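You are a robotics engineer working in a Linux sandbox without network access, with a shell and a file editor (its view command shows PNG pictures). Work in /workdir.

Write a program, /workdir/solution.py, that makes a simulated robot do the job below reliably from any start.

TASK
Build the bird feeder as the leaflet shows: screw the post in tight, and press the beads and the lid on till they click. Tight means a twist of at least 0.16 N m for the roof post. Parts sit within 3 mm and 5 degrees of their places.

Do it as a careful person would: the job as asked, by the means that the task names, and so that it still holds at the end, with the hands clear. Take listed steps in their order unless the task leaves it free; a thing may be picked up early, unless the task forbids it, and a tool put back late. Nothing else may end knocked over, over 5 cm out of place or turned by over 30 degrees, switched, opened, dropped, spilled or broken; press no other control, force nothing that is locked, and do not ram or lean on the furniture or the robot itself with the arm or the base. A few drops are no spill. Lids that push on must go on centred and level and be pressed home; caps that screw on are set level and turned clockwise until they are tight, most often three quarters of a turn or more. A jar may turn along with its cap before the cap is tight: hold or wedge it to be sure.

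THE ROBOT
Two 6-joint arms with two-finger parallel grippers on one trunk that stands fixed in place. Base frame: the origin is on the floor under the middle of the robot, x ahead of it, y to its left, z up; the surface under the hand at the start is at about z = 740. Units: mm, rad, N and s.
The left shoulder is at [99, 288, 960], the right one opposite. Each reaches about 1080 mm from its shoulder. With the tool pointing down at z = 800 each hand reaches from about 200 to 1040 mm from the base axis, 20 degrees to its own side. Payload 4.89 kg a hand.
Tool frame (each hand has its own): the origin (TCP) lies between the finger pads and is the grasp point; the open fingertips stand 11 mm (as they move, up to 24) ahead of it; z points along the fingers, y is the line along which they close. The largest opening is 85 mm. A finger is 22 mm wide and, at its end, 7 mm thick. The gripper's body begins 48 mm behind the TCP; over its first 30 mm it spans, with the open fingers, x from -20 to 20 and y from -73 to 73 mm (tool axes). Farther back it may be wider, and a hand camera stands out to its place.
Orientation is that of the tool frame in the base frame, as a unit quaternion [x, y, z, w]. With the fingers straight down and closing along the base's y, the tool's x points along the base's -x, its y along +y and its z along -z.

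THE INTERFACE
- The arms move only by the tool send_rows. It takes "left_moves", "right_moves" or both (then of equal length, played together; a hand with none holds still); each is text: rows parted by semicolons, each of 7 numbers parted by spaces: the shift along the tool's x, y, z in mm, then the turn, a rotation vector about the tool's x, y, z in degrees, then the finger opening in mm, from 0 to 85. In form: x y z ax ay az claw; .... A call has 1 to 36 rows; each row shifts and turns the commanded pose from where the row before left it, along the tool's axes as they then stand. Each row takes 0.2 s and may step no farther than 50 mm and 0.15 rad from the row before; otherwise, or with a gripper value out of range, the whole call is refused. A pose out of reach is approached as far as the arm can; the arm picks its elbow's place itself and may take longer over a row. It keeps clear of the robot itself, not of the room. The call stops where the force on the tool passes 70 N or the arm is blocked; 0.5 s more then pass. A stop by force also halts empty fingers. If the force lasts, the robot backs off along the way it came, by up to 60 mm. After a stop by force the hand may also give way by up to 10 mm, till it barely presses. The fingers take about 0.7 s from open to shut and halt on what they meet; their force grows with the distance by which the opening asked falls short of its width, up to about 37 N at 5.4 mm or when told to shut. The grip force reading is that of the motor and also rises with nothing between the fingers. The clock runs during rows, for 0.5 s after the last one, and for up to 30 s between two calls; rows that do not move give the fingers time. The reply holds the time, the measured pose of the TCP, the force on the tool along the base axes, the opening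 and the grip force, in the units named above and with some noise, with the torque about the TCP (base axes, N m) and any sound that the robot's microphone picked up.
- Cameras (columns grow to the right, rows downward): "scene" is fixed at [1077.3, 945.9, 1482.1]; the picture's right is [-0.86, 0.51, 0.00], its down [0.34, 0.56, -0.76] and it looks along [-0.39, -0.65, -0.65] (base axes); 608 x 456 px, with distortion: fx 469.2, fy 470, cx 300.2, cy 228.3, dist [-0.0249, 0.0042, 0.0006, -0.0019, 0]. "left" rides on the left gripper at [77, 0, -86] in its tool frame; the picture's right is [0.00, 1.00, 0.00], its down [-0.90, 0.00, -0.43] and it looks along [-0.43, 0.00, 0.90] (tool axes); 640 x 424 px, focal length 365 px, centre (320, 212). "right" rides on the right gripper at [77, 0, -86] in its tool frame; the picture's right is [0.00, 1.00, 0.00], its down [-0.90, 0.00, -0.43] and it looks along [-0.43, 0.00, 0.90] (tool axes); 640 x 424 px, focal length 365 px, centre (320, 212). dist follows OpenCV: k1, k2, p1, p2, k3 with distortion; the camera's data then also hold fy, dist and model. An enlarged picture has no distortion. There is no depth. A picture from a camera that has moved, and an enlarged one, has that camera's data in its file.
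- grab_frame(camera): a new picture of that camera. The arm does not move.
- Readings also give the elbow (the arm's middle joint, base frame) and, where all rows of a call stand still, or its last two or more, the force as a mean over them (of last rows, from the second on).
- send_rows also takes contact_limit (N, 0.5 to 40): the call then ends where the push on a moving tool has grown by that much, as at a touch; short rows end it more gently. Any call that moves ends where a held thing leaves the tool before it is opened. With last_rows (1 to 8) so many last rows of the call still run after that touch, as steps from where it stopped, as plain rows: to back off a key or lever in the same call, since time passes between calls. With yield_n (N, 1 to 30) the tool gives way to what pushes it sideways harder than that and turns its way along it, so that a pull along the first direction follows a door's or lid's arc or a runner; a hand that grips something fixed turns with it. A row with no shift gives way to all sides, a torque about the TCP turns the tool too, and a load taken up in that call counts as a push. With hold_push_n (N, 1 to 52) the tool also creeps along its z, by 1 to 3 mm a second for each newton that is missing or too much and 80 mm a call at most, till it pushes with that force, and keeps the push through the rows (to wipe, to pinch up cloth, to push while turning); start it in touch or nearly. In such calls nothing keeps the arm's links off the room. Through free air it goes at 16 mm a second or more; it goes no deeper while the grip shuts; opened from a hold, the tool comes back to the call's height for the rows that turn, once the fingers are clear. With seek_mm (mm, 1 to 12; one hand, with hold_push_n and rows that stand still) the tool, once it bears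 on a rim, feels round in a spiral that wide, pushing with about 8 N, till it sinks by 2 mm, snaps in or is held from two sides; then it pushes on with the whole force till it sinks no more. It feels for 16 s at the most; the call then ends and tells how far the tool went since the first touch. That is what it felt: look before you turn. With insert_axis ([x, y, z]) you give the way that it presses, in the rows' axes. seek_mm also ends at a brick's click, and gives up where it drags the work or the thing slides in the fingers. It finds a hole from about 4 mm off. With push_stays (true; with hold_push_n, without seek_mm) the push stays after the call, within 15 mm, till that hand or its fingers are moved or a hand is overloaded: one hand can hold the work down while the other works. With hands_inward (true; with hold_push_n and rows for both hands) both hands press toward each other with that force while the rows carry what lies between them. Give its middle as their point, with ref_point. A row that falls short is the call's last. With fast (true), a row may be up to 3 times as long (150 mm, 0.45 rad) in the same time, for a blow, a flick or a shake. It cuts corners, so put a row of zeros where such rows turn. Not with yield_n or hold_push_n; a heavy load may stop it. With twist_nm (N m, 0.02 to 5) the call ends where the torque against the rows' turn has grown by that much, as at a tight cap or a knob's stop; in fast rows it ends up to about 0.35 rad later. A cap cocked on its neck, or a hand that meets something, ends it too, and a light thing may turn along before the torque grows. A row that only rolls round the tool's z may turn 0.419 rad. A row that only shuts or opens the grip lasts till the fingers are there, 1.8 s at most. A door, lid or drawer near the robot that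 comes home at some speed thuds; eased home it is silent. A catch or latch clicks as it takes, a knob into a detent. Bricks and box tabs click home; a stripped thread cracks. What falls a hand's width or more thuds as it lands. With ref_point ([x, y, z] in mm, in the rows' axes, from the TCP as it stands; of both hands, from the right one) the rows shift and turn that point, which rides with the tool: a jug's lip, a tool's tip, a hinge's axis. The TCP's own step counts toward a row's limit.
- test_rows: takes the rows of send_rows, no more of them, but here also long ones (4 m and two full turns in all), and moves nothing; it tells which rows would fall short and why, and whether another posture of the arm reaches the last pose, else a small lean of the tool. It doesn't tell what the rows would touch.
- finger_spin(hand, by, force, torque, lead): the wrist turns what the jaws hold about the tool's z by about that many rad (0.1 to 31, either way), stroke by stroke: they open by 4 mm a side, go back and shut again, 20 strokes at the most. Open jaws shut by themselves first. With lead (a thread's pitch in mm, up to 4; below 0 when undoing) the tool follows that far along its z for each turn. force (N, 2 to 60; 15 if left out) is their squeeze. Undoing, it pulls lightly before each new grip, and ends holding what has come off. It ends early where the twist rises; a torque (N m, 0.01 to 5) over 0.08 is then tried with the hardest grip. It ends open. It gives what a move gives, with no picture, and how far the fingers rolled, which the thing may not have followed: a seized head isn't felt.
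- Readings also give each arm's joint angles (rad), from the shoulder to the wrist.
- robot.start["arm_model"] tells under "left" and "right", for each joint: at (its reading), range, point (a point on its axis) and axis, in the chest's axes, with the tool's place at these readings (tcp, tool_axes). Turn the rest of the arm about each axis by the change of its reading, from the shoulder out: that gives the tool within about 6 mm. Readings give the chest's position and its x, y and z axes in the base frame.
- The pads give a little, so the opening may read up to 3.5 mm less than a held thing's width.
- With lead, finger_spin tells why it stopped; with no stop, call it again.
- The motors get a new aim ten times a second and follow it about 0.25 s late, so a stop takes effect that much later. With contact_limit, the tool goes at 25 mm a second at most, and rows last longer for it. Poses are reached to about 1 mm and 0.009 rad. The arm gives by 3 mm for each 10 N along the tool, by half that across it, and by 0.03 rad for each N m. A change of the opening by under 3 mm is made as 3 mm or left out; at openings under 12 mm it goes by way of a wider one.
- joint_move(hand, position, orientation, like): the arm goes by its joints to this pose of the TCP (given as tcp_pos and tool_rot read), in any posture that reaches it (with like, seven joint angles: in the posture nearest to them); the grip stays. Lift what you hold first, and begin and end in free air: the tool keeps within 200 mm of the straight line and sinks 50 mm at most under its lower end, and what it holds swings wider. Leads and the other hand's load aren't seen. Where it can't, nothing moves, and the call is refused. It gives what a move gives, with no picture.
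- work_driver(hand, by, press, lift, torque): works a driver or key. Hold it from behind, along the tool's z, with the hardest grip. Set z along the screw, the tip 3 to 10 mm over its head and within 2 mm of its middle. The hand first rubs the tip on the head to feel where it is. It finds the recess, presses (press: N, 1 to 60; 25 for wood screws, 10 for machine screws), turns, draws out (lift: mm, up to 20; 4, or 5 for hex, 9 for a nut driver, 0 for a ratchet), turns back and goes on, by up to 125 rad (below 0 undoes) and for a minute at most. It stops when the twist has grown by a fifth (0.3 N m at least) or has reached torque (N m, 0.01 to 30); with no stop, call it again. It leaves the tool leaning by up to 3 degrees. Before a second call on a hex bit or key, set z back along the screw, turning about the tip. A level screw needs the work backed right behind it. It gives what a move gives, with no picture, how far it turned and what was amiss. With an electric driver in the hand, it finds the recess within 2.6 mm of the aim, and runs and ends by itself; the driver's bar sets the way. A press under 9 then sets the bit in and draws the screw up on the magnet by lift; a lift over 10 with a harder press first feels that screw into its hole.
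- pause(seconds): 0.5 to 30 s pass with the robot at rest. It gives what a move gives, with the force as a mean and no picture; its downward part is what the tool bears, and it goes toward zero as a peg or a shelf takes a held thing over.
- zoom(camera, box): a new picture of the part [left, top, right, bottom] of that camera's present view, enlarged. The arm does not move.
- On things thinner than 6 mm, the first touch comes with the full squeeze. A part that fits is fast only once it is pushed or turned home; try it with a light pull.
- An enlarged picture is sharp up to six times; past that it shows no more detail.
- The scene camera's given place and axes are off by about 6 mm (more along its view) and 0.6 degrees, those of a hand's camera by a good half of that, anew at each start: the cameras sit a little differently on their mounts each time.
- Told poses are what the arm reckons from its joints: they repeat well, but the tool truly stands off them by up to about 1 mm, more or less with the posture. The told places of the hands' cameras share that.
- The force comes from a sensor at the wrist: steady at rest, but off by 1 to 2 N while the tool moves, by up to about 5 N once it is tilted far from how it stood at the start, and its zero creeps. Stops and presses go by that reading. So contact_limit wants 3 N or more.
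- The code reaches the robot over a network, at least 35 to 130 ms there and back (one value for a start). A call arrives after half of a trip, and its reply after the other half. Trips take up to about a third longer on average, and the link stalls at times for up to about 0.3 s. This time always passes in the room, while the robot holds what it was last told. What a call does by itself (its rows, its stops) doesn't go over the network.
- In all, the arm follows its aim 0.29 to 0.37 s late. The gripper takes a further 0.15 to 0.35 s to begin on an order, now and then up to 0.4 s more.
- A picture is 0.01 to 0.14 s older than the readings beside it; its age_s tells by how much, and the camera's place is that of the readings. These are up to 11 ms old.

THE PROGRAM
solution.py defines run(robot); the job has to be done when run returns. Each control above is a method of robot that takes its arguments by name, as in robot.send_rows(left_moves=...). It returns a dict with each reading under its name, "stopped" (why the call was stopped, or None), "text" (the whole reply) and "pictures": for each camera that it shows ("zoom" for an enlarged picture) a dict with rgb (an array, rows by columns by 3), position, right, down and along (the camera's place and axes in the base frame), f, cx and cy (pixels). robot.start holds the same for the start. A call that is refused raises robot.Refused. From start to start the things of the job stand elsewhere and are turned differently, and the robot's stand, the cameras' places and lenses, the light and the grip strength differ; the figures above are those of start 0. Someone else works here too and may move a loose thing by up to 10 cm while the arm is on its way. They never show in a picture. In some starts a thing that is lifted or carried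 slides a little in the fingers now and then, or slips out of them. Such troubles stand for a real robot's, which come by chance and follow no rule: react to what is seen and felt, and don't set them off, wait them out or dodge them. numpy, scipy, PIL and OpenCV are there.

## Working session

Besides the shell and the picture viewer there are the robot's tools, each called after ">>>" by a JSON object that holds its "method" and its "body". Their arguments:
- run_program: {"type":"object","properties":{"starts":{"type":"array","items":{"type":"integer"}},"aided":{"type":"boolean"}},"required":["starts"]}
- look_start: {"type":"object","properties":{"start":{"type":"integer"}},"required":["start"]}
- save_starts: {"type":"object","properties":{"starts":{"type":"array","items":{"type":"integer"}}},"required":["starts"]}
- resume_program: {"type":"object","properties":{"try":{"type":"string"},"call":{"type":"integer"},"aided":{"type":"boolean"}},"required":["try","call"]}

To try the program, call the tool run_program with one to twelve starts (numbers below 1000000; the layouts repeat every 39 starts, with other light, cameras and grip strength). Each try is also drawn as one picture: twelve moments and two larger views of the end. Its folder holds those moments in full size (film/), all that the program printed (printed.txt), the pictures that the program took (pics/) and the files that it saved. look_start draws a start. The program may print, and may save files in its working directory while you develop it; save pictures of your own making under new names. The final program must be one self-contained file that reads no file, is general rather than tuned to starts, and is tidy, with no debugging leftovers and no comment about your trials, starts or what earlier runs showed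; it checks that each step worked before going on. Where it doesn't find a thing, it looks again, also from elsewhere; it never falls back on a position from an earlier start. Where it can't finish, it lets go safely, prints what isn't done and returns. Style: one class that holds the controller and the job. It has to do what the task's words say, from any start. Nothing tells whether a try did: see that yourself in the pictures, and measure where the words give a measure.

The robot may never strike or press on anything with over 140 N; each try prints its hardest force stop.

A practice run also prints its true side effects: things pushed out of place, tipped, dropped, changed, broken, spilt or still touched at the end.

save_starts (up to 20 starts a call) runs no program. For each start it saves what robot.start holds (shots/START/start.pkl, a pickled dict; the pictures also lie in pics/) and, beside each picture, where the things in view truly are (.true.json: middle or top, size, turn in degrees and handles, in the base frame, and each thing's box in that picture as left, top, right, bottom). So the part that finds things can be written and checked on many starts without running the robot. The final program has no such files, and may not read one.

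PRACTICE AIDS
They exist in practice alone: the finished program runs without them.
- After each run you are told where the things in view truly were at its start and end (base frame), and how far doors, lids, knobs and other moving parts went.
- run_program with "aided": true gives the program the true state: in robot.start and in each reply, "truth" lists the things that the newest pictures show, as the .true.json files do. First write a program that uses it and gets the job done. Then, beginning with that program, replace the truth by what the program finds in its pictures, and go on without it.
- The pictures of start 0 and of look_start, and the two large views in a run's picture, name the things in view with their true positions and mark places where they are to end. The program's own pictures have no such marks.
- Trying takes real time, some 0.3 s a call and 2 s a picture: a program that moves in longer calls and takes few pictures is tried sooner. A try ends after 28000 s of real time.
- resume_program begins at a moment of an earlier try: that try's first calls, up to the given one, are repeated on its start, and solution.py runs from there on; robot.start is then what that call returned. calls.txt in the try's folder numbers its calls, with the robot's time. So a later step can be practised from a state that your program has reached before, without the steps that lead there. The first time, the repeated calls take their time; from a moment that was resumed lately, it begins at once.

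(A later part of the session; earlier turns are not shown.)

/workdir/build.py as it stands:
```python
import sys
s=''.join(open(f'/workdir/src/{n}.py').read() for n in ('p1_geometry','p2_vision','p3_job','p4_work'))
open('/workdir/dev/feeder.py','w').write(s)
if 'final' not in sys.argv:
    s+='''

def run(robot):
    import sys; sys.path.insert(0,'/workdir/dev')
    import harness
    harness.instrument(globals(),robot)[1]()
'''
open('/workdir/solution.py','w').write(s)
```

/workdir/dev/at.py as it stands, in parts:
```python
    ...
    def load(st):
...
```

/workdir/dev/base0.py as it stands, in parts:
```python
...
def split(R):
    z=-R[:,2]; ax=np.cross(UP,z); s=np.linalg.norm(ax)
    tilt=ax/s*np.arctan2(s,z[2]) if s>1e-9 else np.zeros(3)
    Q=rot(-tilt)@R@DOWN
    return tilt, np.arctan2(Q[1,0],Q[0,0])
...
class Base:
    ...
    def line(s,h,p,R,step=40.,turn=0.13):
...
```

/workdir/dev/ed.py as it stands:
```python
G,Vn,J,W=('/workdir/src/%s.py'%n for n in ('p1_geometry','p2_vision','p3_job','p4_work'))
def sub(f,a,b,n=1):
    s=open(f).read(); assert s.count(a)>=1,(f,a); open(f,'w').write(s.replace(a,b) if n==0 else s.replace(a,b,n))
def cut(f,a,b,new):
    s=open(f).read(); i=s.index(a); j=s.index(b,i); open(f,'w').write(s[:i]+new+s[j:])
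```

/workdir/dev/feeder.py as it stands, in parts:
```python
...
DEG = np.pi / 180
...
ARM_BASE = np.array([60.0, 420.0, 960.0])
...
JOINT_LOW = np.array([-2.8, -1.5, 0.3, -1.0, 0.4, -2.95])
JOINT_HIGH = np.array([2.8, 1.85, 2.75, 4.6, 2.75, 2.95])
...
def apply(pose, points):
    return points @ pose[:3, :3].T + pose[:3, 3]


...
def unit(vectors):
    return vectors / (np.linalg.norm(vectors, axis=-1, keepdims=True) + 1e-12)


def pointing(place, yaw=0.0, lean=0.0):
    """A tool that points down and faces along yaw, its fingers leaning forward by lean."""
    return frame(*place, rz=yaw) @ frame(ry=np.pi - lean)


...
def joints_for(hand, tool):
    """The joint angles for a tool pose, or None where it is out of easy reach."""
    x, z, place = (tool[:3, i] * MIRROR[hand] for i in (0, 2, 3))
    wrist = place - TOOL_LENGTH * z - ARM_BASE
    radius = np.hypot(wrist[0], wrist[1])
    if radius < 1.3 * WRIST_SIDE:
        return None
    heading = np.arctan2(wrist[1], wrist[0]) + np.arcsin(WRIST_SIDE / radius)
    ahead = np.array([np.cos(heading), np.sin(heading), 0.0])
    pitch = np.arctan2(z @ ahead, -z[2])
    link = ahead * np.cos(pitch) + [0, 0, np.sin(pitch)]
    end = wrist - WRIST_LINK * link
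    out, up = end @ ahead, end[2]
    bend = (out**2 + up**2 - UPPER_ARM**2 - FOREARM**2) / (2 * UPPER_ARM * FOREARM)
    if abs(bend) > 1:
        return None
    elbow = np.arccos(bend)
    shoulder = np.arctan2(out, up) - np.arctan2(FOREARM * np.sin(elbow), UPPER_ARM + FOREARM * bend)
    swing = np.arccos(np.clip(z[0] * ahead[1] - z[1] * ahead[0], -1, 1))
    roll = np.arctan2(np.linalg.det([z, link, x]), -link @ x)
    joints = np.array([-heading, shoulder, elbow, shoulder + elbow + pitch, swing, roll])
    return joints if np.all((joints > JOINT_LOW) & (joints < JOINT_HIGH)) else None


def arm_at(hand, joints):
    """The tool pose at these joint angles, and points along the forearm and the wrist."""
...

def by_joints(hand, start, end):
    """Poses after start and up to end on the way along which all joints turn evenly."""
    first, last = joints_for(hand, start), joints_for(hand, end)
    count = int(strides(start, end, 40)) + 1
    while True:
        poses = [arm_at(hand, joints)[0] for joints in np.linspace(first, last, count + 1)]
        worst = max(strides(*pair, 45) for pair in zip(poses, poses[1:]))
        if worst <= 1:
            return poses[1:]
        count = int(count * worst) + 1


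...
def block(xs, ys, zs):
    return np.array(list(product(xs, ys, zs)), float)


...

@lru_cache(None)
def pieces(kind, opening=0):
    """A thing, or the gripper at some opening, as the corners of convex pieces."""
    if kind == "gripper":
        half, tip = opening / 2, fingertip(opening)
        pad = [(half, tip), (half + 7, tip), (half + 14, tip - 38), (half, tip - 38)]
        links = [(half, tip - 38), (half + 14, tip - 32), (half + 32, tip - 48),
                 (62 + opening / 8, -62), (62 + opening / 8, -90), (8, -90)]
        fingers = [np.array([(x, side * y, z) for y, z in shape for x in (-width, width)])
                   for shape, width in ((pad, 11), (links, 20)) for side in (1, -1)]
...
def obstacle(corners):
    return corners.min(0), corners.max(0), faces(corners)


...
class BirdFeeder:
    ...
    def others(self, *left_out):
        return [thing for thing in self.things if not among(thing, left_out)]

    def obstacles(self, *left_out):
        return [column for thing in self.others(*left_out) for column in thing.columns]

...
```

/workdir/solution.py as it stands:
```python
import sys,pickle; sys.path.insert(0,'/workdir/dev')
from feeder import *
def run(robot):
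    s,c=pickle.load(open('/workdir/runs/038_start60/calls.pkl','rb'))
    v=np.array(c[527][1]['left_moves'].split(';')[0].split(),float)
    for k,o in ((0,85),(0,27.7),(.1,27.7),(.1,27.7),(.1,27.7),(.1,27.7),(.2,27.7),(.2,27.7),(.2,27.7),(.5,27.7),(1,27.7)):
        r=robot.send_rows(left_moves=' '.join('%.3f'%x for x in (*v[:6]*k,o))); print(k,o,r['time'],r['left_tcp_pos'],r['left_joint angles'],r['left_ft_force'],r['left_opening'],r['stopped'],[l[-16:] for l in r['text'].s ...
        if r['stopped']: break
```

```bash
cd /workdir/dev; cat > t_fold.py <<'E'
import glob,pickle
from feeder import *
P=pieces('gripper',85); A=np.vstack(P[:6]+P[7:]); Cm=P[6]
def cl(q,pts):
    tool,sp=arm_at('left',q); c=apply(tool,pts)-sp[2]; b=unit(sp[0]-sp[2])
    return np.linalg.norm(c-np.maximum(c@b,0)[:,None]*b,axis=1).min()
J=np.load('../tmp/allj.npy'); 
cuts=np.r_[0,np.nonzero(np.diff(J[:,6]))[0]+1,len(J)]; run=0
for a,b in zip(cuts,cuts[1:]):
    q=J[a:b]
    if a and q[0,6]<J[a-1,6]: run+=1
    if q[:,4].max()<1.95 and q[:,3].min()>1.1: continue
    f=np.array([[cl(x[:6],A),cl(x[:6],Cm)] for x in q])
    if f.min()<85: print(run,int(q[0,6]),'n',len(q),'grip',f[[0,f[:,0].argmin(),-1],0].round(),'cam',f[[0,f[:,1].argmin(),-1],1].round(), 'MID' if f.min()<min(f[0].min(),f[-1].min())-3 else '')
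E
python3 t_fold.py | awk '{k=$1; if ($0 ~ /MID/ || !(k in s)) print; s[k]=1}'
```

```text
2 333 n 15 grip [143.  77.  77.] cam [209. 107. 107.] 
11 34 n 36 grip [135.  87.  87.] cam [245.  66. 108.] MID
20 26 n 28 grip [134. 113. 113.] cam [244.  55.  55.] 
23 30 n 12 grip [118. 117. 117.] cam [84. 82. 82.] 
24 34 n 36 grip [134.  91.  91.] cam [244.  74. 123.] MID
29 28 n 31 grip [134.  87.  87.] cam [245.  64. 103.] MID
29 33 n 36 grip [ 87.  87. 123.] cam [103.  73. 100.] MID
31 32 n 30 grip [134. 113. 113.] cam [245.  64.  65.] 
32 62 n 28 grip [134. 113. 113.] cam [244.  57.  57.] 
33 222 n 29 grip [120. 116. 116.] cam [94. 72. 72.] 
33 522 n 36 grip [116.  56.  56.] cam [78. 53. 96.] MID
34 143 n 15 grip [144. 113. 113.] cam [207.  76.  76.] 
34 148 n 36 grip [113. 113. 128.] cam [ 76.  73. 127.] MID
34 331 n 26 grip [ 64.  64. 136.] cam [ 74.  52. 155.] MID
35 36 n 36 grip [134.  90.  90.] cam [244.  73. 122.] MID
```

```bash
cd /workdir/dev; python3 - <<'E'
from ed import *
sub(G,'''    return joints if np.all((joints > JOINT_LOW) & (joints < JOINT_HIGH)) else None
''','''    in_range = np.all((joints > JOINT_LOW) & (joints < JOINT_HIGH))
    return joints if in_range and not folded(hand, joints) else None
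''')
sub(G,'''def by_joints(''','''def folded(hand, joints):
    """Whether the open gripper or its camera comes close to the forearm. The arm would then
    swing into another posture, whatever stands in its way."""
    (tool, spine), corners = arm_at(hand, joints), np.vstack(pieces("gripper", 85))
    offsets, back = apply(tool, corners) - spine[2], unit(spine[0] - spine[2])
    aside = np.linalg.norm(offsets - np.maximum(offsets @ back, 0)[:, None] * back, axis=1)
    return (aside < np.where(corners[:, 0] > 60, 55, 80)).any()


def by_joints(''')
E
cd ..; python3 build.py; cd dev; python3 - <<'E'
from feeder import *
import json,time
J=np.load('../tmp/allj.npy'); S=J[np.unique((J[:,:6]/.08).round(),axis=0,return_index=True)[1]]
sp=np.array([arm_at('left',q[:6])[1] for q in S]); T=np.array([arm_at('left',q[:6])[0] for q in S])
for zmax in (860,900,950,1000,1100):
    p=sp.reshape(-1,3); p=p[p[:,2]<zmax]; print(zmax,'arm min x',p[p[:,0].argmin()].round() if len(p) else None, 'nearest own base %.0f'%np.linalg.norm(p[:,:2]-[60,420],axis=1).min())
p=T[:,:3,3]; print(p[p[:,0].argmin()].round(), np.linalg.norm(p[:,:2]-[60,420],axis=1).min(), S[:,:6].min(0).round(2),S[:,:6].max(0).round(2))
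t=time.time(); [joints_for('left',x) for x in T[:2000]]; print((time.time()-t)/2000*1e6,'us')
import cv2
c=json.load(open('/workdir/start0/pics/000_scene.json')); print(c)
img=cv2.resize(cv2.imread('/workdir/start0/pics/000_scene.png'),None,fx=2,fy=2)
def pr(p):
    d=np.array(p,float)-c['position']; x,y,z=d@c['right'],d@c['down'],d@c['along']; return (int(2*(c['cx']+c['f']*x/z)),int(2*(c['cy']+c['f']*y/z)))
for x in (-40,60,160): cv2.line(img,pr((x,-520,800)),pr((x,520,800)),(0,0,255),1)
for y in (-420,420): cv2.line(img,pr((60,y,800)),pr((60,y,960)),(0,255,0),1)
cv2.line(img,pr((0,0,0)),pr((0,0,800)),(255,255,0),1)
cv2.imwrite('/workdir/tmp/trunk.png',img)
E
```

```text
860 arm min x [256. 187. 851.] nearest own base 246
900 arm min x [256. 187. 898.] nearest own base 225
950 arm min x [176. 195. 941.] nearest own base 215
1000 arm min x [176. 195. 941.] nearest own base 215
1100 arm min x [ 152.  236. 1088.] nearest own base 146
[235. 239. 862.] 225.37978475480892 [-0.81 -0.97  0.3   0.51  0.49 -2.88] [0.83 1.35 2.75 4.34 2.66 2.95]
132.3845386505127 us
{'position': [1077.3, 945.9, 1482.1], 'right': [-0.8575, 0.5144, 0.0], 'down': [0.3356, 0.5594, -0.7579], 'along': [-0.3899, -0.6499, -0.6524], 'f': 469.2, 'cx': 300.2, 'cy': 228.3, 'fy': 470.0, 'dist': [-0.0249, 0.0042, 0.0006, -0.0019, 0], 'model': 'radial', 'age_s': 0.099}
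```

View /workdir/tmp/trunk.png

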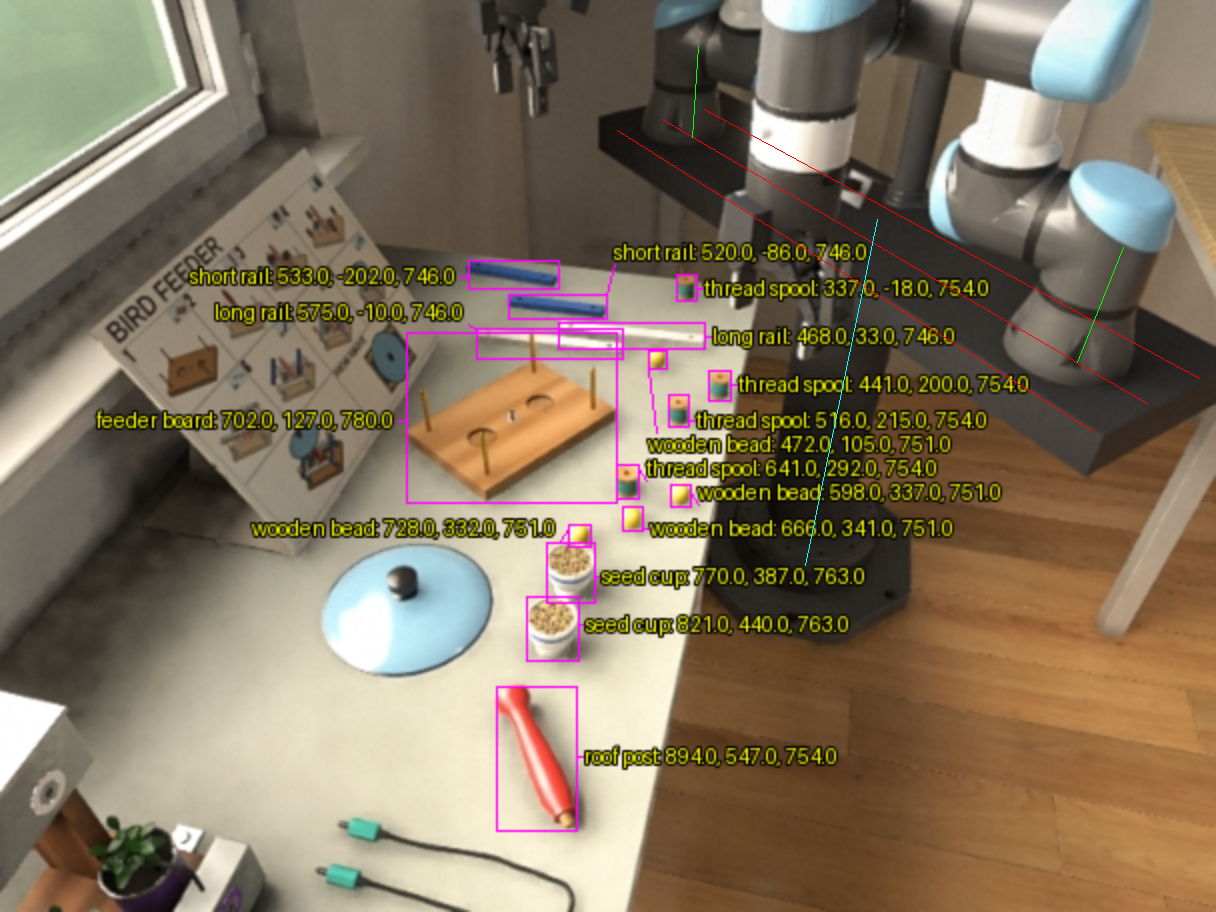

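```bash
cd /workdir/dev; python3 - <<'E'
from feeder import *
J=np.load('../tmp/allj.npy'); S=J[np.unique((J[:,:6]/.06).round(),axis=0,return_index=True)[1]]
C=np.vstack(pieces('gripper',85))
def seg(p,a,b):
    t=np.clip((p-a)@(b-a)/((b-a)@(b-a)),0,1); return np.linalg.norm(p-a-t[:,None]*(b-a),axis=1).min()
def meas(q):
    tool,sp=arm_at('left',q); h=-q[0]; ah=np.array([np.cos(h),np.sin(h),0]); side=np.array([-ah[1],ah[0],0])
    sh=ARM_BASE-138*side; el=sh+425*(np.sin(q[1])*ah+[0,0,np.cos(q[1])])
    g=apply(tool,C); w=sp[2:]
    plate=lambda p:np.linalg.norm(np.maximum(p[:,[0,2]]-[185,800],0),axis=1).min()
    return [seg(g,sh,el),seg(w,sh,el),seg(g,ARM_BASE-[0,0,160],ARM_BASE),seg(w,ARM_BASE-[0,0,160],ARM_BASE),plate(g),plate(w),g[:,0].min(),w[:,0].min()]
D=np.array([meas(q[:6]) for q in S])
for i,n in enumerate('grip-upper wrist-upper grip-base wrist-base grip-plate wrist-plate gx wx'.split()): print(n,np.percentile(D[:,i],[0,.1,1,5]).round(),S[D[:,i].argmin()].round(2))
# what the planner would admit
rng=np.random.default_rng(0); R=[]
for _ in range(60000):
    p=np.array([rng.uniform(250,650),rng.uniform(-150,500),rng.uniform(765,1100)])
    if (p[:2]-[300,0])@[.72,-.69]<-90: continue
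    t=pointing(p,rng.uniform(-3.2,3.2),rng.uniform(-55,55)*DEG); q=joints_for('left',t)
    if q is not None: R.append(meas(q)+[q[2],q[3]])
R=np.array(R); print(len(R),np.percentile(R,[0,.1,1,5],axis=0).round(1))
for lim in (2.5,2.6,2.7): print(lim,R[R[:,8]<lim].min(0).round(), (S[:,2]>lim).mean())
E
```

```text
grip-upper [111. 221. 278. 337.] [  0.24  -0.51   2.7    2.19   1.57  -0.28 179.  ]
wrist-upper [151. 201. 249. 306.] [-1.00e-01 -8.00e-02  2.75e+00  2.78e+00  1.46e+00 -7.70e-01  2.55e+02]
grip-base [147. 249. 311. 370.] [  0.24  -0.51   2.7    2.19   1.57  -0.28 179.  ]
wrist-base [164. 219. 278. 355.] [-1.00e-01 -8.00e-02  2.75e+00  2.78e+00  1.46e+00 -7.70e-01  2.55e+02]
grip-plate [ 31.  73. 136. 214.] [  0.67   0.28   2.48   2.81   1.74   1.28 236.  ]
wrist-plate [ 83. 140. 234. 299.] [ 0.41  0.88  2.4   4.28  2.09 -2.83 59.  ]
gx [135. 186. 265. 349.] [  0.24  -0.51   2.7    2.19   1.57  -0.28 179.  ]
wx [ 84. 178. 256. 329.] [-0.4  -0.97  2.26  1.41  1.44 -0.81 12.  ]
36300 [[1.694e+02 1.394e+02 2.271e+02 1.514e+02 0.000e+00 3.830e+01 7.460e+01
  3.840e+01 3.000e-01 4.000e-01]
 [2.071e+02 1.583e+02 2.604e+02 1.699e+02 0.000e+00 7.960e+01 1.007e+02
  6.390e+01 4.000e-01 6.000e-01]
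 [2.462e+02 1.984e+02 2.925e+02 2.155e+02 3.830e+01 1.434e+02 1.445e+02
  1.135e+02 7.000e-01 8.000e-01]
 [2.953e+02 2.588e+02 3.349e+02 2.895e+02 9.690e+01 2.174e+02 1.962e+02
  1.812e+02 1.000e+00 1.100e+00]]
2.5 [207. 209. 260. 231.   0.  38.  75.  42.   0.   0.] 0.006250132418059704
2.6 [190. 182. 245. 203.   0.  38.  75.  41.   0.   0.] 0.0010593444776372382
2.7 [169. 146. 227. 154.   0.  38.  75.  38.   0.   0.] 8.474755821097905e-05
```

```bash
cd /workdir/dev; python3 - <<'E'
from ed import *
sub(G,'''@lru_cache(None)
def gripper_as_obstacles''','''@lru_cache(None)
def robot_stand():
    """The plate that bears the arms, and the mast on it."""
    return [obstacle(block((-80, 195), (-560, 560), (0, 815))),
            obstacle(block((-100, 10), (-50, 50), (0, 1500)))]


@lru_cache(None)
def gripper_as_obstacles''')
sub(J,"        return [column for thing in self.others(*left_out) for column in thing.columns]","        return sum((thing.columns for thing in self.others(*left_out)), robot_stand())")
E
cat > hook.py <<'E'
SEED=1; TIMES={'post':1,'cup':1,'spool':2,'bead':3}; exec(open('/workdir/dev/hook_wedge.py').read())
E
cd ..; python3 build.py; for r in 59 61 63; do echo == $r; grep -E "FORCED|left the tool|<nudge|<tip_over|<clear_round|<set_down|>plan.*\[(1[0-9][0-9]|2[0-9][0-9]|[2-9][0-9])\]$|<examine|<rearrange (None|False)|<mount_part False" runs/038_start$r/log.txt | grep -v "\[21\]$\|\[35\]$\|\[49\]$" | sed -E 's/ +/ /g; s/<[-0-9. ]+y[-0-9.]+ (t[0-9.]+)>/ \1/; s/\([0-9.]+s\)//' | cut -c1-70 | tr '\n' ';' | cut -c1-2600; echo; done
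```

```text
== 59
 <set_down True #78 ; FORCED left the tool post by leaflet [694. 163. 755.] 1 6; <mount_part False #89 ; <examine True #97 post [684, 163, 755] t91 ; <set_down True #111 ; <examine True #117 post [668, 133, 808] t0 ; FORCED left the tool cup by leaflet [662. 91. 761.] 1 6; <mount_part False #188 ; <examine True #196 cup [660, 103, 761] t78 ; >plan left cup t77.7 [20] [140]; <set_down True #211 ; <examine True #217 cup [490, 16, 761] t78 ; <set_down True #231 ; <examine True #237 cup [487, 16, 763] t0 ; FORCED left the tool spool by leaflet [914. 293. 753.] 4 6; <mount_part False #277 ; <examine True #285 spool [909, 302, 753] t90 ; FORCED left the tool spool by board [768. 370. 753.] 1 14; <mount_part False #296 ; <examine True #305 spool [764, 377, 753] t90 ; >plan left spool t89.8 [20] [140]; >plan left spool t89.8 [20] [140]; <set_down True #321 ; <examine True #327 spool [788, 473, 753] t89 ; <set_down True #341 ; <examine True #347 spool [787, 472, 754] t0 ; <set_down True #375 ; <examine True #381 spool [787, 472, 754] t0 ; #414 l t1273 n36 p[677.9, 121.9, 807.7] F[1.1, -0.3, 0.3] T-0.01 o0.0; <mount_part False #414 ; <examine True #422 spool [630, 128, 753] t89 ; >plan left spool t89.2 [20] [140]; <set_down True #439 ; <examine True #445 spool [667, 133, 753] t90 ; <set_down True #459 ; <examine True #465 spool [487, 312, 754] t0 ; <examine True #488 long rail [578, 158, 746] t0 ; #509 l t1555 n36 p[578.7, 169.0, 950.4] F[-0.5, -0.7, 0.2] T-0.04 o0.; <mount_part False #509 ; <examine True #517 long rail [536, 190, 746] t0 ; #552 l t1674 n3 p[568.4, -85.6, 808.1] F[1.1, -0.6, 0.1] T-0.04 o0.0 ; <mount_part False #554 ; <examine True #562 short rail [570, -114, 746] t0 ; #568 l t1728 n36 p[468.0, -16.0, 808.1] F[1.1, -0.2, 0.1] T-0.04 o0.0; <mount_part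 False #568 ; <examine True #576 short rail [483, -26, 746] t0 ; <examine True #599 bead [800, 396, 751] t0 ; FORCED left the tool bead by board [585. 311. 751.] 1 14; <mount_part False #611 ; <examine True #620 bead [574, 289, 751] t0 ; FORCED left the tool bead by board [669. 448. 751.] 1 14; <mount_part False #631 ; <examine True #639 bead [666, 454, 751] t92 ; >plan left bead t91.7 [20] [228]; <set_down True #654 ; <examine True #660 bead [580, 433, 751] t0 ; FORCED left the tool bead by board [612. 404. 751.] 1 22; <mount_part False #672 ; <examine True #681 bead [577, 423, 751] t96 ; >plan left bead t96.1 [20] [228]; <set_down True #694 ; <examine True #700 bead [588, 473, 751] t91 ; <set_down True #714 ; <examine True #720 bead [586, 472, 751] t0 ; <examine True #749 bead [670, 533, 751] t97 ; <

== 61
 FORCED left the tool post by leaflet [627. 69. 755.] 1 6; <mount_part False #36 ; <examine True #44 post [622, 79, 755] t91 ; <set_down True #62 ; <examine True #68 post [644, 49, 755] t91 ; >plan left post t90.7 [20] [30]; <set_down True #84 ; <examine True #90 post [627, 98, 760] t98 ; <set_down True #113 ; <examine True #119 post [683, 131, 755] t91 ; >plan left post t90.8 [20] [30]; <set_down True #136 ; <examine True #142 post [603, 77, 763] t84 ; <set_down True #156 ; <examine True #162 post [664, 137, 808] t0 ; FORCED left the tool cup by leaflet [816. 196. 761.] 1 14; <mount_part False #236 ; <examine True #244 cup [800, 196, 761] t78 ; >plan left cup t77.6 [20] [140]; <set_down True #258 ; <examine True #264 cup [744, 218, 761] t78 ; <set_down True #281 ; <examine True #287 cup [784, 357, 763] t0 ; FORCED left the tool spool by board [668. 201. 753.] 1 22; <mount_part False #330 ; <examine True #339 spool [627, 151, 753] t90 ; >plan left spool t89.9 [20] [140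]; <set_down True #354 ; <examine True #360 spool [644, 117, 753] t90 ; <set_down True #374 ; <examine True #380 spool [644, 119, 754] t0 ; FORCED left the tool spool by board [614. 388. 753.] 1 6; <mount_part False #391 ; <examine True #399 spool [619, 396, 753] t90 ; <set_down True #414 ; <examine True #420 spool [564, 397, 754] t0 ; <examine True #485 long rail [534, 109, 746] t0 ; <examine True #507 long rail [499, 76, 746] t0 ; #513 l t1587 n36 p[460.7, 158.9, 910.9] F[-1.0, 0.7, 1.2] T0.0 o0.0 h; <mount_part False #513 ; <examine True #521 long rail [416, 164, 746] t0 ; <examine True #572 bead [709, 168, 751] t0 ; FORCED left the tool bead by leaflet [871. 237. 751.] 1 22; <mount_part False #583 ; <examine True #591 bead [603, 452, 751] t0 ; FORCED left the tool bead by board [551. 184. 751.] 1 22; <mount_part False #603 ; <examine True #611 bead [510, 181, 751] t97 ; >plan left bead t97.0 [20] [228]; <set_down True #624 ; <examine True #631 bead [809, 266, 751] t0 ; FORCED left the tool bead by leaflet [887. 255. 751.] 1 14; <mount_part False #642 ; <examine True #671 bead [825, 299, 751] t91 ; >plan left bead t90.7 [20] [228]; <set_down True #687 ; <examine True #693 bead [783, 357, 751] t91 ; <set_down True #708 ; <examine True #714 bead [784, 357, 751] t0 ; #720 l t2209 n33 p[784.5, 357.8, 887.8] F[-1.1, 1.1, 0.2] T0.03 o0.0 ; <mount_part False #720 ; <examine True #728 bead [504, 117, 751] t91 ; <set_down True #742 ; <examine True #748 bead [504, 117, 751] t0 ; <examine True #774 bead [884, 264, 751] t88 ; <set_down True #790 ; <examine True #796 bead [784, 358, 751] t0 ; <examin

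== 63
 <set_down True #50 ; FORCED left the tool post by board [551. 211. 755.] 1 6; <mount_part False #62 ; <examine True #70 post [527, 283, 755] t91 ; <set_down True #84 ; <examine True #90 post [572, 284, 808] t0 ; FORCED left the tool cup by board [785. 170. 761.] 1 14; <mount_part False #169 ; <examine True #177 cup [779, 164, 761] t78 ; >plan left cup t77.7 [20] [140]; <rearrange False #183 ; <examine True #191 cup [780, 166, 761] t78 ; >plan left cup t77.9 [20] [140]; <rearrange False #198 ; <examine True #206 cup [781, 168, 761] t78 ; >plan left cup t77.8 [20] [140]; <rearrange False #213 ; <examine True #221 cup [781, 169, 761] t78 ; >plan left cup t78.0 [20] [140]; <set_down True #236 ; <examine True #242 cup [595, 341, 761] t78 ; <set_down True #258 ; <examine True #264 cup [593, 343, 763] t0 ; <mount_part False #285 ; <examine True #293 cup [814, 482, 763] t0 ; FORCED left the tool spool by leaflet [999. 265. 753.] 1 6; <mount_part False #319 ; <examine True #327 spool [995, 272, 753] t90 ; FORCED left the tool spool by leaflet [758. 51. 753.] 1 22; <mount_part False #338 ; <examine True #346 spool [751, 74, 753] t90 ; <set_down True #363 ; <examine True #370 spool [752, 103, 754] t0 ; <set_down True #401 ; <examine True #407 spool [812, 423, 754] t0 ; <examine True #460 long rail [596, 130, 746] t0 ; <examine True #535 bead [561, 237, 751] t0 ; FORCED left the tool bead by leaflet [998. 256. 751.] 1 14; <mount_part False #547 ; <examine True #555 bead [514, 326, 751] t0 ; FORCED left the tool bead by leaflet [935. 201. 751.] 1 14; <mount_part False #566 ; <examine True #574 bead [928, 210, 752] t133 ; >plan left bead t133.0 [20] [228]; <set_down True #591 ; <examine True #597 bead [690, 448, 751] t90 ; <set_down True #612 ; <examine True #618 bead [671, 443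, 751] t0 ; FORCED left the tool bead by board [672. 329. 751.] 1 22; <mount_part False #629 ; <examine True #637 bead [626, 353, 751] t97 ; <set_down True #653 ; <examine True #659 bead [594, 364, 751] t0 ; <examine True #684 bead [995, 259, 751] t88 ; <set_down True #699 ; <examine True #705 bead [794, 484, 751] t0 ;
```

>>> {"method": "run_program", "body": {"starts": [60,62,64,65]}}

```text
start 60: the program ran to its end; ended at 2658 s after 870 calls; force stops 0; side effects: none; picture: runs/042_start60/film.png
truly, at the start (base frame, mm): feeder board middle [698.0, 127.0, 780.0], turned -132.0 degrees; seed cup middle [791.0, 275.0, 763.0], turned -14.0 degrees; seed cup middle [756.0, 461.0, 763.0], turned -14.0 degrees; thread spool middle [735.0, 312.0, 754.0], turned -69.0 degrees; thread spool middle [607.0, 275.0, 754.0], turned 20.0 degrees; thread spool middle [532.0, 203.0, 754.0], turned 132.0 degrees; thread spool middle [345.0, 79.0, 754.0], turned -7.0 degrees; long rail middle [720.0, -7.0, 746.0], turned 45.0 degrees; long rail middle [496.0, 52.0, 746.0], turned -50.0 degrees; short rail middle [448.0, 0.0, 746.0], turned -37.0 degrees; short rail middle [544.0, -150.0, 746.0], turned -8.0 degrees; roof post middle [851.0, 101.0, 754.0], turned 122.0 degrees; wooden bead middle [638.0, 339.0, 751.0], turned 94.0 degrees; wooden bead middle [903.0, 197.0, 751.0], turned 146.0 degrees; wooden bead middle [497.0, 167.0, 751.0], turned -27.0 degrees; wooden bead middle [381.0, -42.0, 751.0], turned -97.0 degrees
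truly, at the end (base frame, mm): feeder board middle [710.0, 119.0, 780.0], turned -138.0 degrees; seed cup middle [675.0, 87.0, 774.0], turned -67.0 degrees; seed cup middle [744.0, 150.0, 774.0], turned -137.0 degrees; thread spool middle [809.0, 135.0, 772.0], turned -55.0 degrees; thread spool middle [610.0, 103.0, 772.0], turned 95.0 degrees; thread spool middle [737.0, 217.0, 772.0], turned 54.0 degrees; thread spool middle [683.0, 21.0, 772.0], turned -40.0 degrees; long rail middle [747.0, 78.0, 792.0], turned 42.0 degrees; long rail middle [673.0, 160.0, 792.0], turned 42.0 degrees; short rail middle [647.0, 63.0, 804.0], turned -48.0 degrees; short rail middle [774.0, 176.0, 804.0], turned -48.0 degrees; roof post middle [710.0, 119.0, 826.0], turned -78.0 degrees; wooden bead middle [736.0, 217.0, 821.0], turned 47.0 degrees; wooden bead middle [684.0, 21.0, 821.0], turned 26.0 degrees; wooden bead middle [810.0, 135.0, 821.0], turned -108.0 degrees; wooden bead middle [610.0, 103.0, 821.0], turned -100.0 degrees
The bird feeder is built.

start 62: the program ran to its end; ended at 2638 s after 881 calls; force stops 0; side effects: none; picture: runs/042_start62/film.png
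truly, at the start (base frame, mm): feeder board middle [682.0, 145.0, 780.0], turned -135.0 degrees; seed cup middle [752.0, 450.0, 763.0], turned -28.0 degrees; seed cup middle [801.0, 543.0, 763.0], turned 141.0 degrees; thread spool middle [465.0, -185.0, 754.0], turned -52.0 degrees; thread spool middle [536.0, 269.0, 754.0], turned 146.0 degrees; thread spool middle [296.0, -20.0, 754.0], turned 4.0 degrees; thread spool middle [400.0, -29.0, 754.0], turned 47.0 degrees; long rail middle [566.0, 33.0, 746.0], turned 136.0 degrees; long rail middle [548.0, -32.0, 746.0], turned -45.0 degrees; short rail middle [566.0, 171.0, 746.0], turned 46.0 degrees; short rail middle [549.0, -185.0, 746.0], turned -152.0 degrees; roof post middle [645.0, 416.0, 752.0], turned 43.0 degrees; wooden bead middle [707.0, 359.0, 751.0], turned -59.0 degrees; wooden bead middle [508.0, 220.0, 751.0], turned 170.0 degrees; wooden bead middle [795.0, 87.0, 751.0], turned 82.0 degrees; wooden bead middle [829.0, 142.0, 751.0], turned 135.0 degrees
truly, at the end (base frame, mm): feeder board middle [683.0, 146.0, 780.0], turned -135.0 degrees; seed cup middle [651.0, 113.0, 774.0], turned -139.0 degrees; seed cup middle [716.0, 178.0, 774.0], turned 20.0 degrees; thread spool middle [662.0, 47.0, 772.0], turned -68.0 degrees; thread spool middle [704.0, 245.0, 772.0], turned 142.0 degrees; thread spool middle [782.0, 167.0, 772.0], turned 20.0 degrees; thread spool middle [584.0, 125.0, 772.0], turned 77.0 degrees; long rail middle [644.0, 185.0, 792.0], turned -135.0 degrees; long rail middle [723.0, 107.0, 792.0], turned 45.0 degrees; short rail middle [743.0, 206.0, 804.0], turned -45.0 degrees; short rail middle [623.0, 85.0, 804.0], turned 135.0 degrees; roof post middle [683.0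, 146.0, 826.0], turned 15.0 degrees; wooden bead middle [782.0, 167.0, 821.0], turned -104.0 degrees; wooden bead middle [584.0, 125.0, 821.0], turned 63.0 degrees; wooden bead middle [662.0, 47.0, 821.0], turned -63.0 degrees; wooden bead middle [704.0, 245.0, 821.0], turned -61.0 degrees
The bird feeder is built.

start 64: the program ran to its end; ended at 2015 s after 687 calls; force stops 0; side effects: none; picture: runs/042_start64/film.png
truly, at the start (base frame, mm): feeder board middle [682.0, 216.0, 780.0], turned -135.0 degrees; seed cup middle [878.0, 226.0, 763.0], turned -70.0 degrees; seed cup middle [651.0, 381.0, 763.0], turned 176.0 degrees; thread spool middle [605.0, 306.0, 754.0], turned -61.0 degrees; thread spool middle [549.0, 333.0, 754.0], turned -28.0 degrees; thread spool middle [495.0, 184.0, 754.0], turned -131.0 degrees; thread spool middle [436.0, 4.0, 754.0], turned 133.0 degrees; long rail middle [567.0, 67.0, 746.0], turned -43.0 degrees; long rail middle [496.0, 73.0, 746.0], turned 131.0 degrees; short rail middle [529.0, -58.0, 746.0], turned -54.0 degrees; short rail middle [555.0, -155.0, 746.0], turned -43.0 degrees; roof post middle [761.0, 472.0, 754.0], turned 64.0 degrees; wooden bead middle [825.0, 554.0, 751.0], turned 59.0 degrees; wooden bead middle [324.0, 159.0, 751.0], turned -111.0 degrees; wooden bead middle [460.0, 221.0, 751.0], turned -72.0 degrees; wooden bead middle [365.0, 134.0, 751.0], turned 133.0 degrees
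truly, at the end (base frame, mm): feeder board middle [741.0, 265.0, 780.0], turned -131.0 degrees; seed cup middle [772.0, 299.0, 774.0], turned -163.0 degrees; seed cup middle [712.0, 230.0, 774.0], turned -174.0 degrees; thread spool middle [644.0, 236.0, 772.0], turned -159.0 degrees; thread spool middle [755.0, 366.0, 772.0], turned -92.0 degrees; thread spool middle [838.0, 294.0, 772.0], turned 132.0 degrees; long rail middle [699.0, 301.0, 792.0], turned 50.0 degrees; long rail middle [784.0, 229.0, 792.0], turned -130.0 degrees; short rail middle [686.0, 200.0, 804.0], turned -40.0 degrees; short rail middle [797.0, 330.0, 804.0], turned -41.0 degrees; roof post middle [741.0, 265.0, 826.0], turned 35.0 degrees; wooden bead middle [838.0, 294.0, 821.0], turned 4.0 degrees; wooden bead middle [728.0, 165.0, 821.0], turned -116.0 degrees; wooden bead middle [755.0, 366.0, 821.0], turned 19.0 degrees; wooden bead middle [644.0, 236.0, 821.0], turned 123.0 degrees; pot lid middle [742.0, 265.0, 908.0], turned 124.0 degrees
The bird feeder is built.

start 65: the program ran to its end; ended at 2192 s after 752 calls; force stops 0; side effects: none; picture: runs/042_start65/film.png
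truly, at the start (base frame, mm): feeder board middle [719.0, 187.0, 780.0], turned 45.0 degrees; seed cup middle [558.0, 202.0, 763.0], turned -134.0 degrees; seed cup middle [908.0, 500.0, 763.0], turned -127.0 degrees; thread spool middle [590.0, 110.0, 754.0], turned -62.0 degrees; thread spool middle [628.0, 62.0, 754.0], turned 41.0 degrees; thread spool middle [407.0, 84.0, 754.0], turned -18.0 degrees; thread spool middle [421.0, -31.0, 754.0], turned 28.0 degrees; long rail middle [532.0, 65.0, 746.0], turned -48.0 degrees; long rail middle [540.0, -67.0, 746.0], turned 142.0 degrees; short rail middle [836.0, 97.0, 746.0], turned 50.0 degrees; short rail middle [524.0, -155.0, 746.0], turned 113.0 degrees; roof post middle [758.0, 414.0, 754.0], turned 179.0 degrees; wooden bead middle [642.0, 320.0, 751.0], turned -20.0 degrees; wooden bead middle [486.0, 217.0, 751.0], turned -166.0 degrees; wooden bead middle [302.0, 16.0, 751.0], turned 157.0 degrees; wooden bead middle [367.0, -53.0, 751.0], turned 36.0 degrees
truly, at the end (base frame, mm): feeder board middle [719.0, 188.0, 780.0], turned 45.0 degrees; seed cup middle [687.0, 155.0, 774.0], turned -169.0 degrees; thread spool middle [741.0, 287.0, 772.0], turned -124.0 degrees; thread spool middle [621.0, 166.0, 772.0], turned -83.0 degrees; thread spool middle [698.0, 89.0, 772.0], turned -37.0 degrees; thread spool middle [819.0, 209.0, 772.0], turned 12.0 degrees; long rail middle [681.0, 228.0, 792.0], turned 45.0 degrees; long rail middle [759.0, 150.0, 792.0], turned -135.0 degrees; short rail middle [779.0, 248.0, 804.0], turned -45.0 degrees; short rail middle [660.0, 128.0, 804.0], turned 135.0 degrees; roof post middle [719.0, 188.0, 826.0], turned 106.0 degrees; wooden bead middle [620.0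, 167.0, 821.0], turned 151.0 degrees; wooden bead middle [698.0, 89.0, 821.0], turned 163.0 degrees; wooden bead middle [818.0, 209.0, 821.0], turned 156.0 degrees; wooden bead middle [741.0, 287.0, 821.0], turned 34.0 degrees; pot lid middle [720.0, 188.0, 908.0], turned 44.0 degrees
The bird feeder is built.
```

```bash
cd /workdir; f(){ awk -v a="#$2 " -v b="#$3 " 'index($0,a)&&!s{s=1} s{print} s&&index($0,b){exit}' runs/$1/log.txt | grep -v "lose_held\|>add\|>park\|>forget\|can_seat\|<plan None\|<fetch None\|put_away\|search\|zoom\|grab_frame\|>fetch" | sed -E 's/stopped in row ([0-9]+).*/STOP\1/' | cut -c1-${W:-150}; }; f 038_start63 177 199; echo; f 038_start63 270 285; echo ======; f 038_start61 44 90 | grep -v "^ *>plan"; echo =====; for r in 60 64; do grep -o "in_place True board<[^>]*>\|FORCED.*\|take_aim True board<[^>]*>" runs/042_start$r/log.txt | sed 's/.*board</</; s/ 740.*y/ y/; s/ t.*>//' | cut -c1-40| awk '{k=int($2/4)" "$3; if ($0~/FORCED/ || int($2/4)!=p) print; p=int($2/4)}' | tr '\n' ';'; echo; done
```

```text
   <examine True #177 cup [779, 164, 761] t78 (7.4s)
  <find_fallen True #177 (7.4s)
 >mount_part cup<800.3 172.0 756.3 y-158.6 t77.7>
 <mount_part None #177 (0.0s)
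 >make_way cup<800.3 172.0 756.3 y-158.6 t77.7>
  >rearrange cup<800.3 172.0 756.3 y-158.6 t77.7>
    >plan left cup<800.3 172.0 756.3 y-158.6 t77.7> [8] [12]
    >plan right cup<800.3 172.0 756.3 y-158.6 t77.7> [8] [12]
    >plan left cup<800.3 172.0 756.3 y-158.6 t77.7> [20] [140]
    <plan [<800.3 172.0 756.3 y-158.6 t77.7>,<-6.9 0.0 24.5 y-38.4 t102.3>] #177 (0.1s)
    #178 l t565 n36  p[779.1, 163.6, 823.7] F[0.2, 0.2, 0.2] T0.02 o58.4 
    #180 l t569 n12 {'contact_limit': 6} p[779.3, 163.3, 768.5] F[0.1, -0.1, 0.3] T0.03 o58.4 
    #181 l t571 n1  p[779.6, 163.7, 768.7] F[0.8, 0.3, 3.3] T0.01 o55.6 
    #182 l t573 n1  p[779.4, 163.8, 768.3] F[0.4, -0.1, 0.6] T0.01 o58.4 
    #183 l t574 n4  p[779.6, 163.7, 823.3] F[0.7, -0.3, -0.2] T-0.01 o58.4 
   <fetch False #183 (0.7s)
  <rearrange False #183 (7.0s)
 <make_way False #183 (7.0s)
  >find_fallen cup
  <find_fallen False #183 (0.0s)
  >overlook [800.53, 171.98, 740.0] 0 480
   #184 l t581 n31  p[655.5, 220.2, 1081.8] F[1.0, -0.2, 0.0] T0.01 o85.3 
 >examine cup [761.56, 165.65, 763.0] cup<761.6 165.6 740.0 y0.0 t0.0>
  #186 l t586 n14  p[769.4, 163.4, 863.3] F[0.5, 0.2, 0.4] T0.01 o85.3 
  #188 l t591 n20  p[761.8, 147.2, 862.0] F[0.2, -0.2, 1.3] T-0.03 o85.3 
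  #190 l t598 n32  p[765.4, 183.9, 861.8] F[0.5, 0.0, -0.9] T0.01 o85.3 
 <examine True #191 cup [780, 166, 761] t78 (7.8s)
 >mount_part cup<801.0 174.9 756.3 y-156.7 t77.9>
 <mount_part None #191 (0.0s)
 >make_way cup<801.0 174.9 756.3 y-156.7 t77.9>
  >rearrange cup<801.0 174.9 756.3 y-156.7 t77.9>
    >plan left cup<801.0 174.9 756.3 y-156.7 t77.9> [8] [12]
    >plan right cup<801.0 174.9 756.3 y-156.7 t77.9> [8] [12]
    >plan left cup<801.0 174.9 756.3 y-156.7 t77.9> [20] [140]
    <plan [<801.0 174.9 756.3 y-156.7 t77.9>,<-6.9 0.0 24.5 y-38.1 t102.1>] #191 (0.2s)
    #192 l t621 n36  p[780.1, 165.8, 852.3] F[0.5, 0.3, 0.6] T0.02 o58.4 
    #193 l t622 n2  p[780.3, 165.7, 823.3] F[0.3, 0.1, 0.5] T0.01 o58.4 
    #195 l t626 n12 {'contact_limit': 6} p[780.2, 166.2, 768.2] F[0.1, 0.1, 0.5] T0.02 o58.4 
    #196 l t628 n1  p[780.1, 166.0, 768.4] F[0.4, 0.0, 0.6] T0.01 o54.7 
    #197 l t629 n1  p[780.1, 166.0, 768.4] F[0.1, 0.1, 0.5] T0.01 o58.0 
    #198 l t630 n4  p[780.5, 165.9, 823.2] F[0.5, -0.1, -0.4] T0.0 o58.0 
   <fetch False #198 (0.7s)
  <rearrange False #198 (7.1s)
 <make_way False #198 (7.1s)
  >find_fallen cup
  <find_fallen False #198 (0.0s)
  >overlook [801.15, 174.49, 740.0] 0 480
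   #199 l t637 n31  p[656.1, 223.3, 1081.3] F[1.3, -0.1, 0.0] T0.0 o85.3 

    #270 l t883 n36  p[695.9, 234.5, 822.2] F[1.9, -0.2, 0.5] T0.02 o46.8 
    #271 l t884 n3  p[695.9, 234.5, 822.3] F[2.2, 0.1, 0.4] T0.01 o46.8 
    >measure_hold
    <measure_hold True cup d[0.42, -0.46, 0.16] rot[-0.0, 0.2, 0.0] (0.5s)
   <take_aim True board<735.2 265.4 740.0 y42.7 t0.0> (1.5s)
   #274 l t887 n4  p[696.1, 233.2, 813.9] F[1.9, 0.1, 0.5] T0.0 o46.8 
   #275 l t889 n4  p[696.2, 233.1, 813.5] F[2.2, 0.2, 0.0] T-0.01 o46.8 
   #276 l t892 n20 {'contact_limit': 4} p[696.4, 232.9, 803.4] F[2.4, -0.1, 1.8] T0.0 o46.8 STOP16
  <set_on <-46.5 0.0 11.0 y-30.0 t0.0> #276 (1.6s)
  #277 l t894 n1  p[696.4, 233.0, 803.4] F[2.1, 0.2, 1.2] T-0.02 o58.0 
  #278 l t895 n4  p[696.1, 232.9, 858.4] F[2.2, 0.0, 0.5] T-0.02 o58.0 
  >in_place cup<701.1 233.9 751.0 y12.7 t0.0>
  <in_place True board<735.2 265.5 740.0 y42.8 t0.0> (1.0s)
 <mount_part True #279 (4.3s)
 >mount_part cup<760.5 523.9 740.0 y0.0 t0.0>
   >plan left cup<760.5 523.9 740.0 y0.0 t0.0> [<769.3 297.1 751.0 y42.8 t0.0>] [21]
   <plan [<760.5 523.9 740.0 y15.0 t0.0>,<-5.7 0.0 51.8 y0.0 t152.0>] #279 (0.7s)
   #280 l t901 n17  p[755.3, 522.3, 845.9] F[1.9, 0.2, 0.9] T-0.02 o58.0 
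   #282 l t905 n11 {'contact_limit': 6} p[755.9, 523.3, 792.4] F[1.9, 0.4, 1.4] T-0.02 o58.0 
   #283 l t907 n1  p[755.9, 523.4, 792.4] F[1.8, 0.3, 1.4] T-0.02 o0.0 
   #284 l t908 n1  p[755.9, 523.4, 792.3] F[1.8, 0.2, 1.3] T0.0 o58.0 
   #285 l t910 n4  p[756.3, 523.6, 847.3] F[2.1, 0.2, 0.5] T-0.02 o58.0 
======
 <examine True #44 post [622, 79, 755] t91 (11.9s)
 >mount_part post<659.1 22.2 756.1 y-236.8 t90.8>
 <mount_part None #44 (0.0s)
 >make_way post<659.1 22.2 756.1 y-236.8 t90.8>
  >rearrange post<659.1 22.2 756.1 y-236.8 t90.8>
    <plan [<659.1 22.2 756.1 y-236.8 t90.8>,<-13.2 0.0 106.2 y0.0 t125.0>] #44 (0.2s)
    #45 l t149 n36  p[608.8, 111.2, 886.8] F[-0.6, -1.3, 0.6] T0.09 o38.5 
    #46 l t151 n6  p[601.0, 111.3, 823.1] F[-0.6, -1.2, 0.7] T0.1 o38.5 
    #48 l t156 n12 {'contact_limit': 6} p[601.2, 110.6, 767.4] F[-0.8, -1.1, 0.7] T0.1 o38.5 
    #49 l t157 n1  p[601.2, 110.7, 767.4] F[-0.5, -1.0, 0.9] T0.1 o26.8 
    #50 l t159 n3  p[601.1, 110.8, 807.1] F[-0.6, -1.5, -0.2] T0.1 o26.8 
   <fetch True #50 (1.1s)
   >set_down [8]
    #51 l t167 n36  p[593.2, 52.0, 877.4] F[0.1, -1.5, 0.0] T0.12 o26.8 
    #52 l t172 n23  p[573.7, 24.0, 885.9] F[-0.2, -1.3, -0.2] T0.13 o26.8 
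    >measure_hold
    <measure_hold True post d[-0.82, 0.22, 2.2] rot[-0.1, -1.3, 0.1] (0.3s)
    #55 l t175 n5  p[573.6, 24.2, 857.5] F[0.8, 0.3, 10.4] T0.09 o26.8 
    #56 l t177 n4  p[574.4, 24.5, 856.4] F[2.3, 0.7, 17.7] T0.18 o26.5 
    #57 l t178 n4  p[573.1, 24.2, 851.8] F[2.7, 1.4, 15.4] T0.13 o26.0 
    #58 l t180 n4  p[573.0, 24.0, 851.5] F[1.7, 1.4, 14.2] T0.13 o26.0 
    #59 l t182 n21 {'contact_limit': 3} p[573.8, 23.3, 849.0] F[-0.6, -1.3, 0.1] T0.14 o25.5 STOP6
    #60 l t183 n1  p[572.7, 23.5, 849.7] F[0.1, -1.3, 0.1] T0.1 o37.5 
    #61 l t184 n4  p[572.0, 23.4, 924.3] F[-0.4, -1.2, -0.2] T0.11 o37.5 
   <set_down True #62 (2.2s)
  <rearrange True #62 (3.8s)
 <make_way True #62 (3.8s)
 >examine post [584.02, 17.7, 807.5] post<584.0 17.7 740.0 y-30.0 t0.0>
  #63 l t188 n11  p[549.5, 44.1, 942.1] F[-0.1, -0.3, -0.3] T0.04 o84.8 
  #65 l t194 n21  p[570.6, -24.8, 941.7] F[0.8, 0.5, -0.2] T0.02 o84.8 
  #67 l t202 n36  p[621.3, 41.7, 942.1] F[-0.1, 0.4, 0.3] T0.02 o84.8 
 <examine True #68 post [644, 49, 755] t91 (10.4s)
 >mount_part post<585.3 15.0 756.1 y30.5 t90.7>
 <mount_part None #68 (0.0s)
 >make_way post<585.3 15.0 756.1 y30.5 t90.7>
  >rearrange post<585.3 15.0 756.1 y30.5 t90.7>
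    <plan [<585.3 15.0 756.1 y30.5 t90.7>,<-13.9 0.0 93.3 y0.0 t75.0>] #68 (0.0s)
    #69 l t223 n32  p[666.0, 61.9, 823.2] F[0.1, 0.1, -0.2] T0.03 o38.0 
    #71 l t227 n11 {'contact_limit': 6} p[664.8, 62.3, 768.5] F[0.4, -0.3, -0.2] T0.03 o38.0 
    #72 l t228 n1  p[664.8, 62.2, 768.5] F[0.2, -0.3, -0.6] T0.02 o25.5 
    #73 l t230 n3  p[664.4, 61.9, 808.7] F[-0.1, -0.3, -0.8] T0.02 o25.5 
   <fetch True #73 (0.7s)
   >set_down [20]
    #74 l t234 n15  p[646.3, 110.3, 807.5] F[0.1, -0.3, -0.5] T0.04 o25.5 
    >measure_hold
    <measure_hold True post d[1.03, 0.54, 1.91] rot[0.1, -0.9, 0.2] (0.4s)
    #77 l t237 n6  p[647.8, 111.1, 776.3] F[0.8, -0.3, 1.4] T0.08 o26.0 
    #78 l t238 n5  p[646.8, 111.8, 774.0] F[0.7, -0.1, 1.2] T0.05 o26.0 
    #79 l t240 n5  p[647.6, 110.4, 774.3] F[0.2, -0.2, -0.5] T0.03 o26.0 
    #80 l t242 n5  p[647.9, 111.0, 774.8] F[0.0, -0.4, -0.5] T0.02 o26.0 
    #81 l t244 n21 {'contact_limit': 3} p[647.8, 110.9, 768.1] F[0.8, 0.0, 0.7] T0.03 o26.0 STOP10
    #82 l t246 n1  p[647.8, 110.9, 768.1] F[0.2, 0.0, 0.4] T0.01 o37.5 
    #83 l t248 n5  p[647.3, 111.0, 842.6] F[0.3, -0.1, -0.4] T0.0 o37.5 
   <set_down True #84 (1.9s)
  <rearrange True #84 (5.5s)
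 <make_way True #84 (5.5s)
 >examine post [624.44, 96.33, 754.92] post<565.9 62.8 756.4 y29.7 t91.3>
  #85 l t252 n15  p[586.0, 118.6, 889.5] F[-0.2, -0.6, 0.5] T0.05 o85.2 
  #87 l t258 n21  p[616.8, 52.7, 889.5] F[0.1, 0.0, -0.2] T0.02 o85.2 
  #89 l t266 n36  p[657.7, 124.4, 889.0] F[-0.1, 0.0, 0.3] T0.02 o85.2 
=====
FORCED left the tool post by board [802.;<709.3 118.9 y-137.5;FORCED left the tool cup by board [727. ;<710.0 118.8 y-138.0;FORCED left the tool spool by board [765;FORCED left the tool spool by board [707;<710.2 118.8 y-137.9;FORCED left the tool bead by board [752.;FORCED left the tool bead by leaflet [69;FORCED left the tool bead by leaflet [93;<709.6 118.4 y-137.8;
FORCED left the tool post by board [736.;<741.7 265.7 y49.6;FORCED left the tool cup by board [863. ;<741.1 265.3 y49.4;FORCED left the tool spool by board [633;FORCED left the tool spool by board [602;<741.2 265.3 y49.5;FORCED left the tool bead by board [674.;FORCED left the tool bead by board [689.;FORCED left the tool bead by board [749.;<741.4 265.8 y49.5;
```

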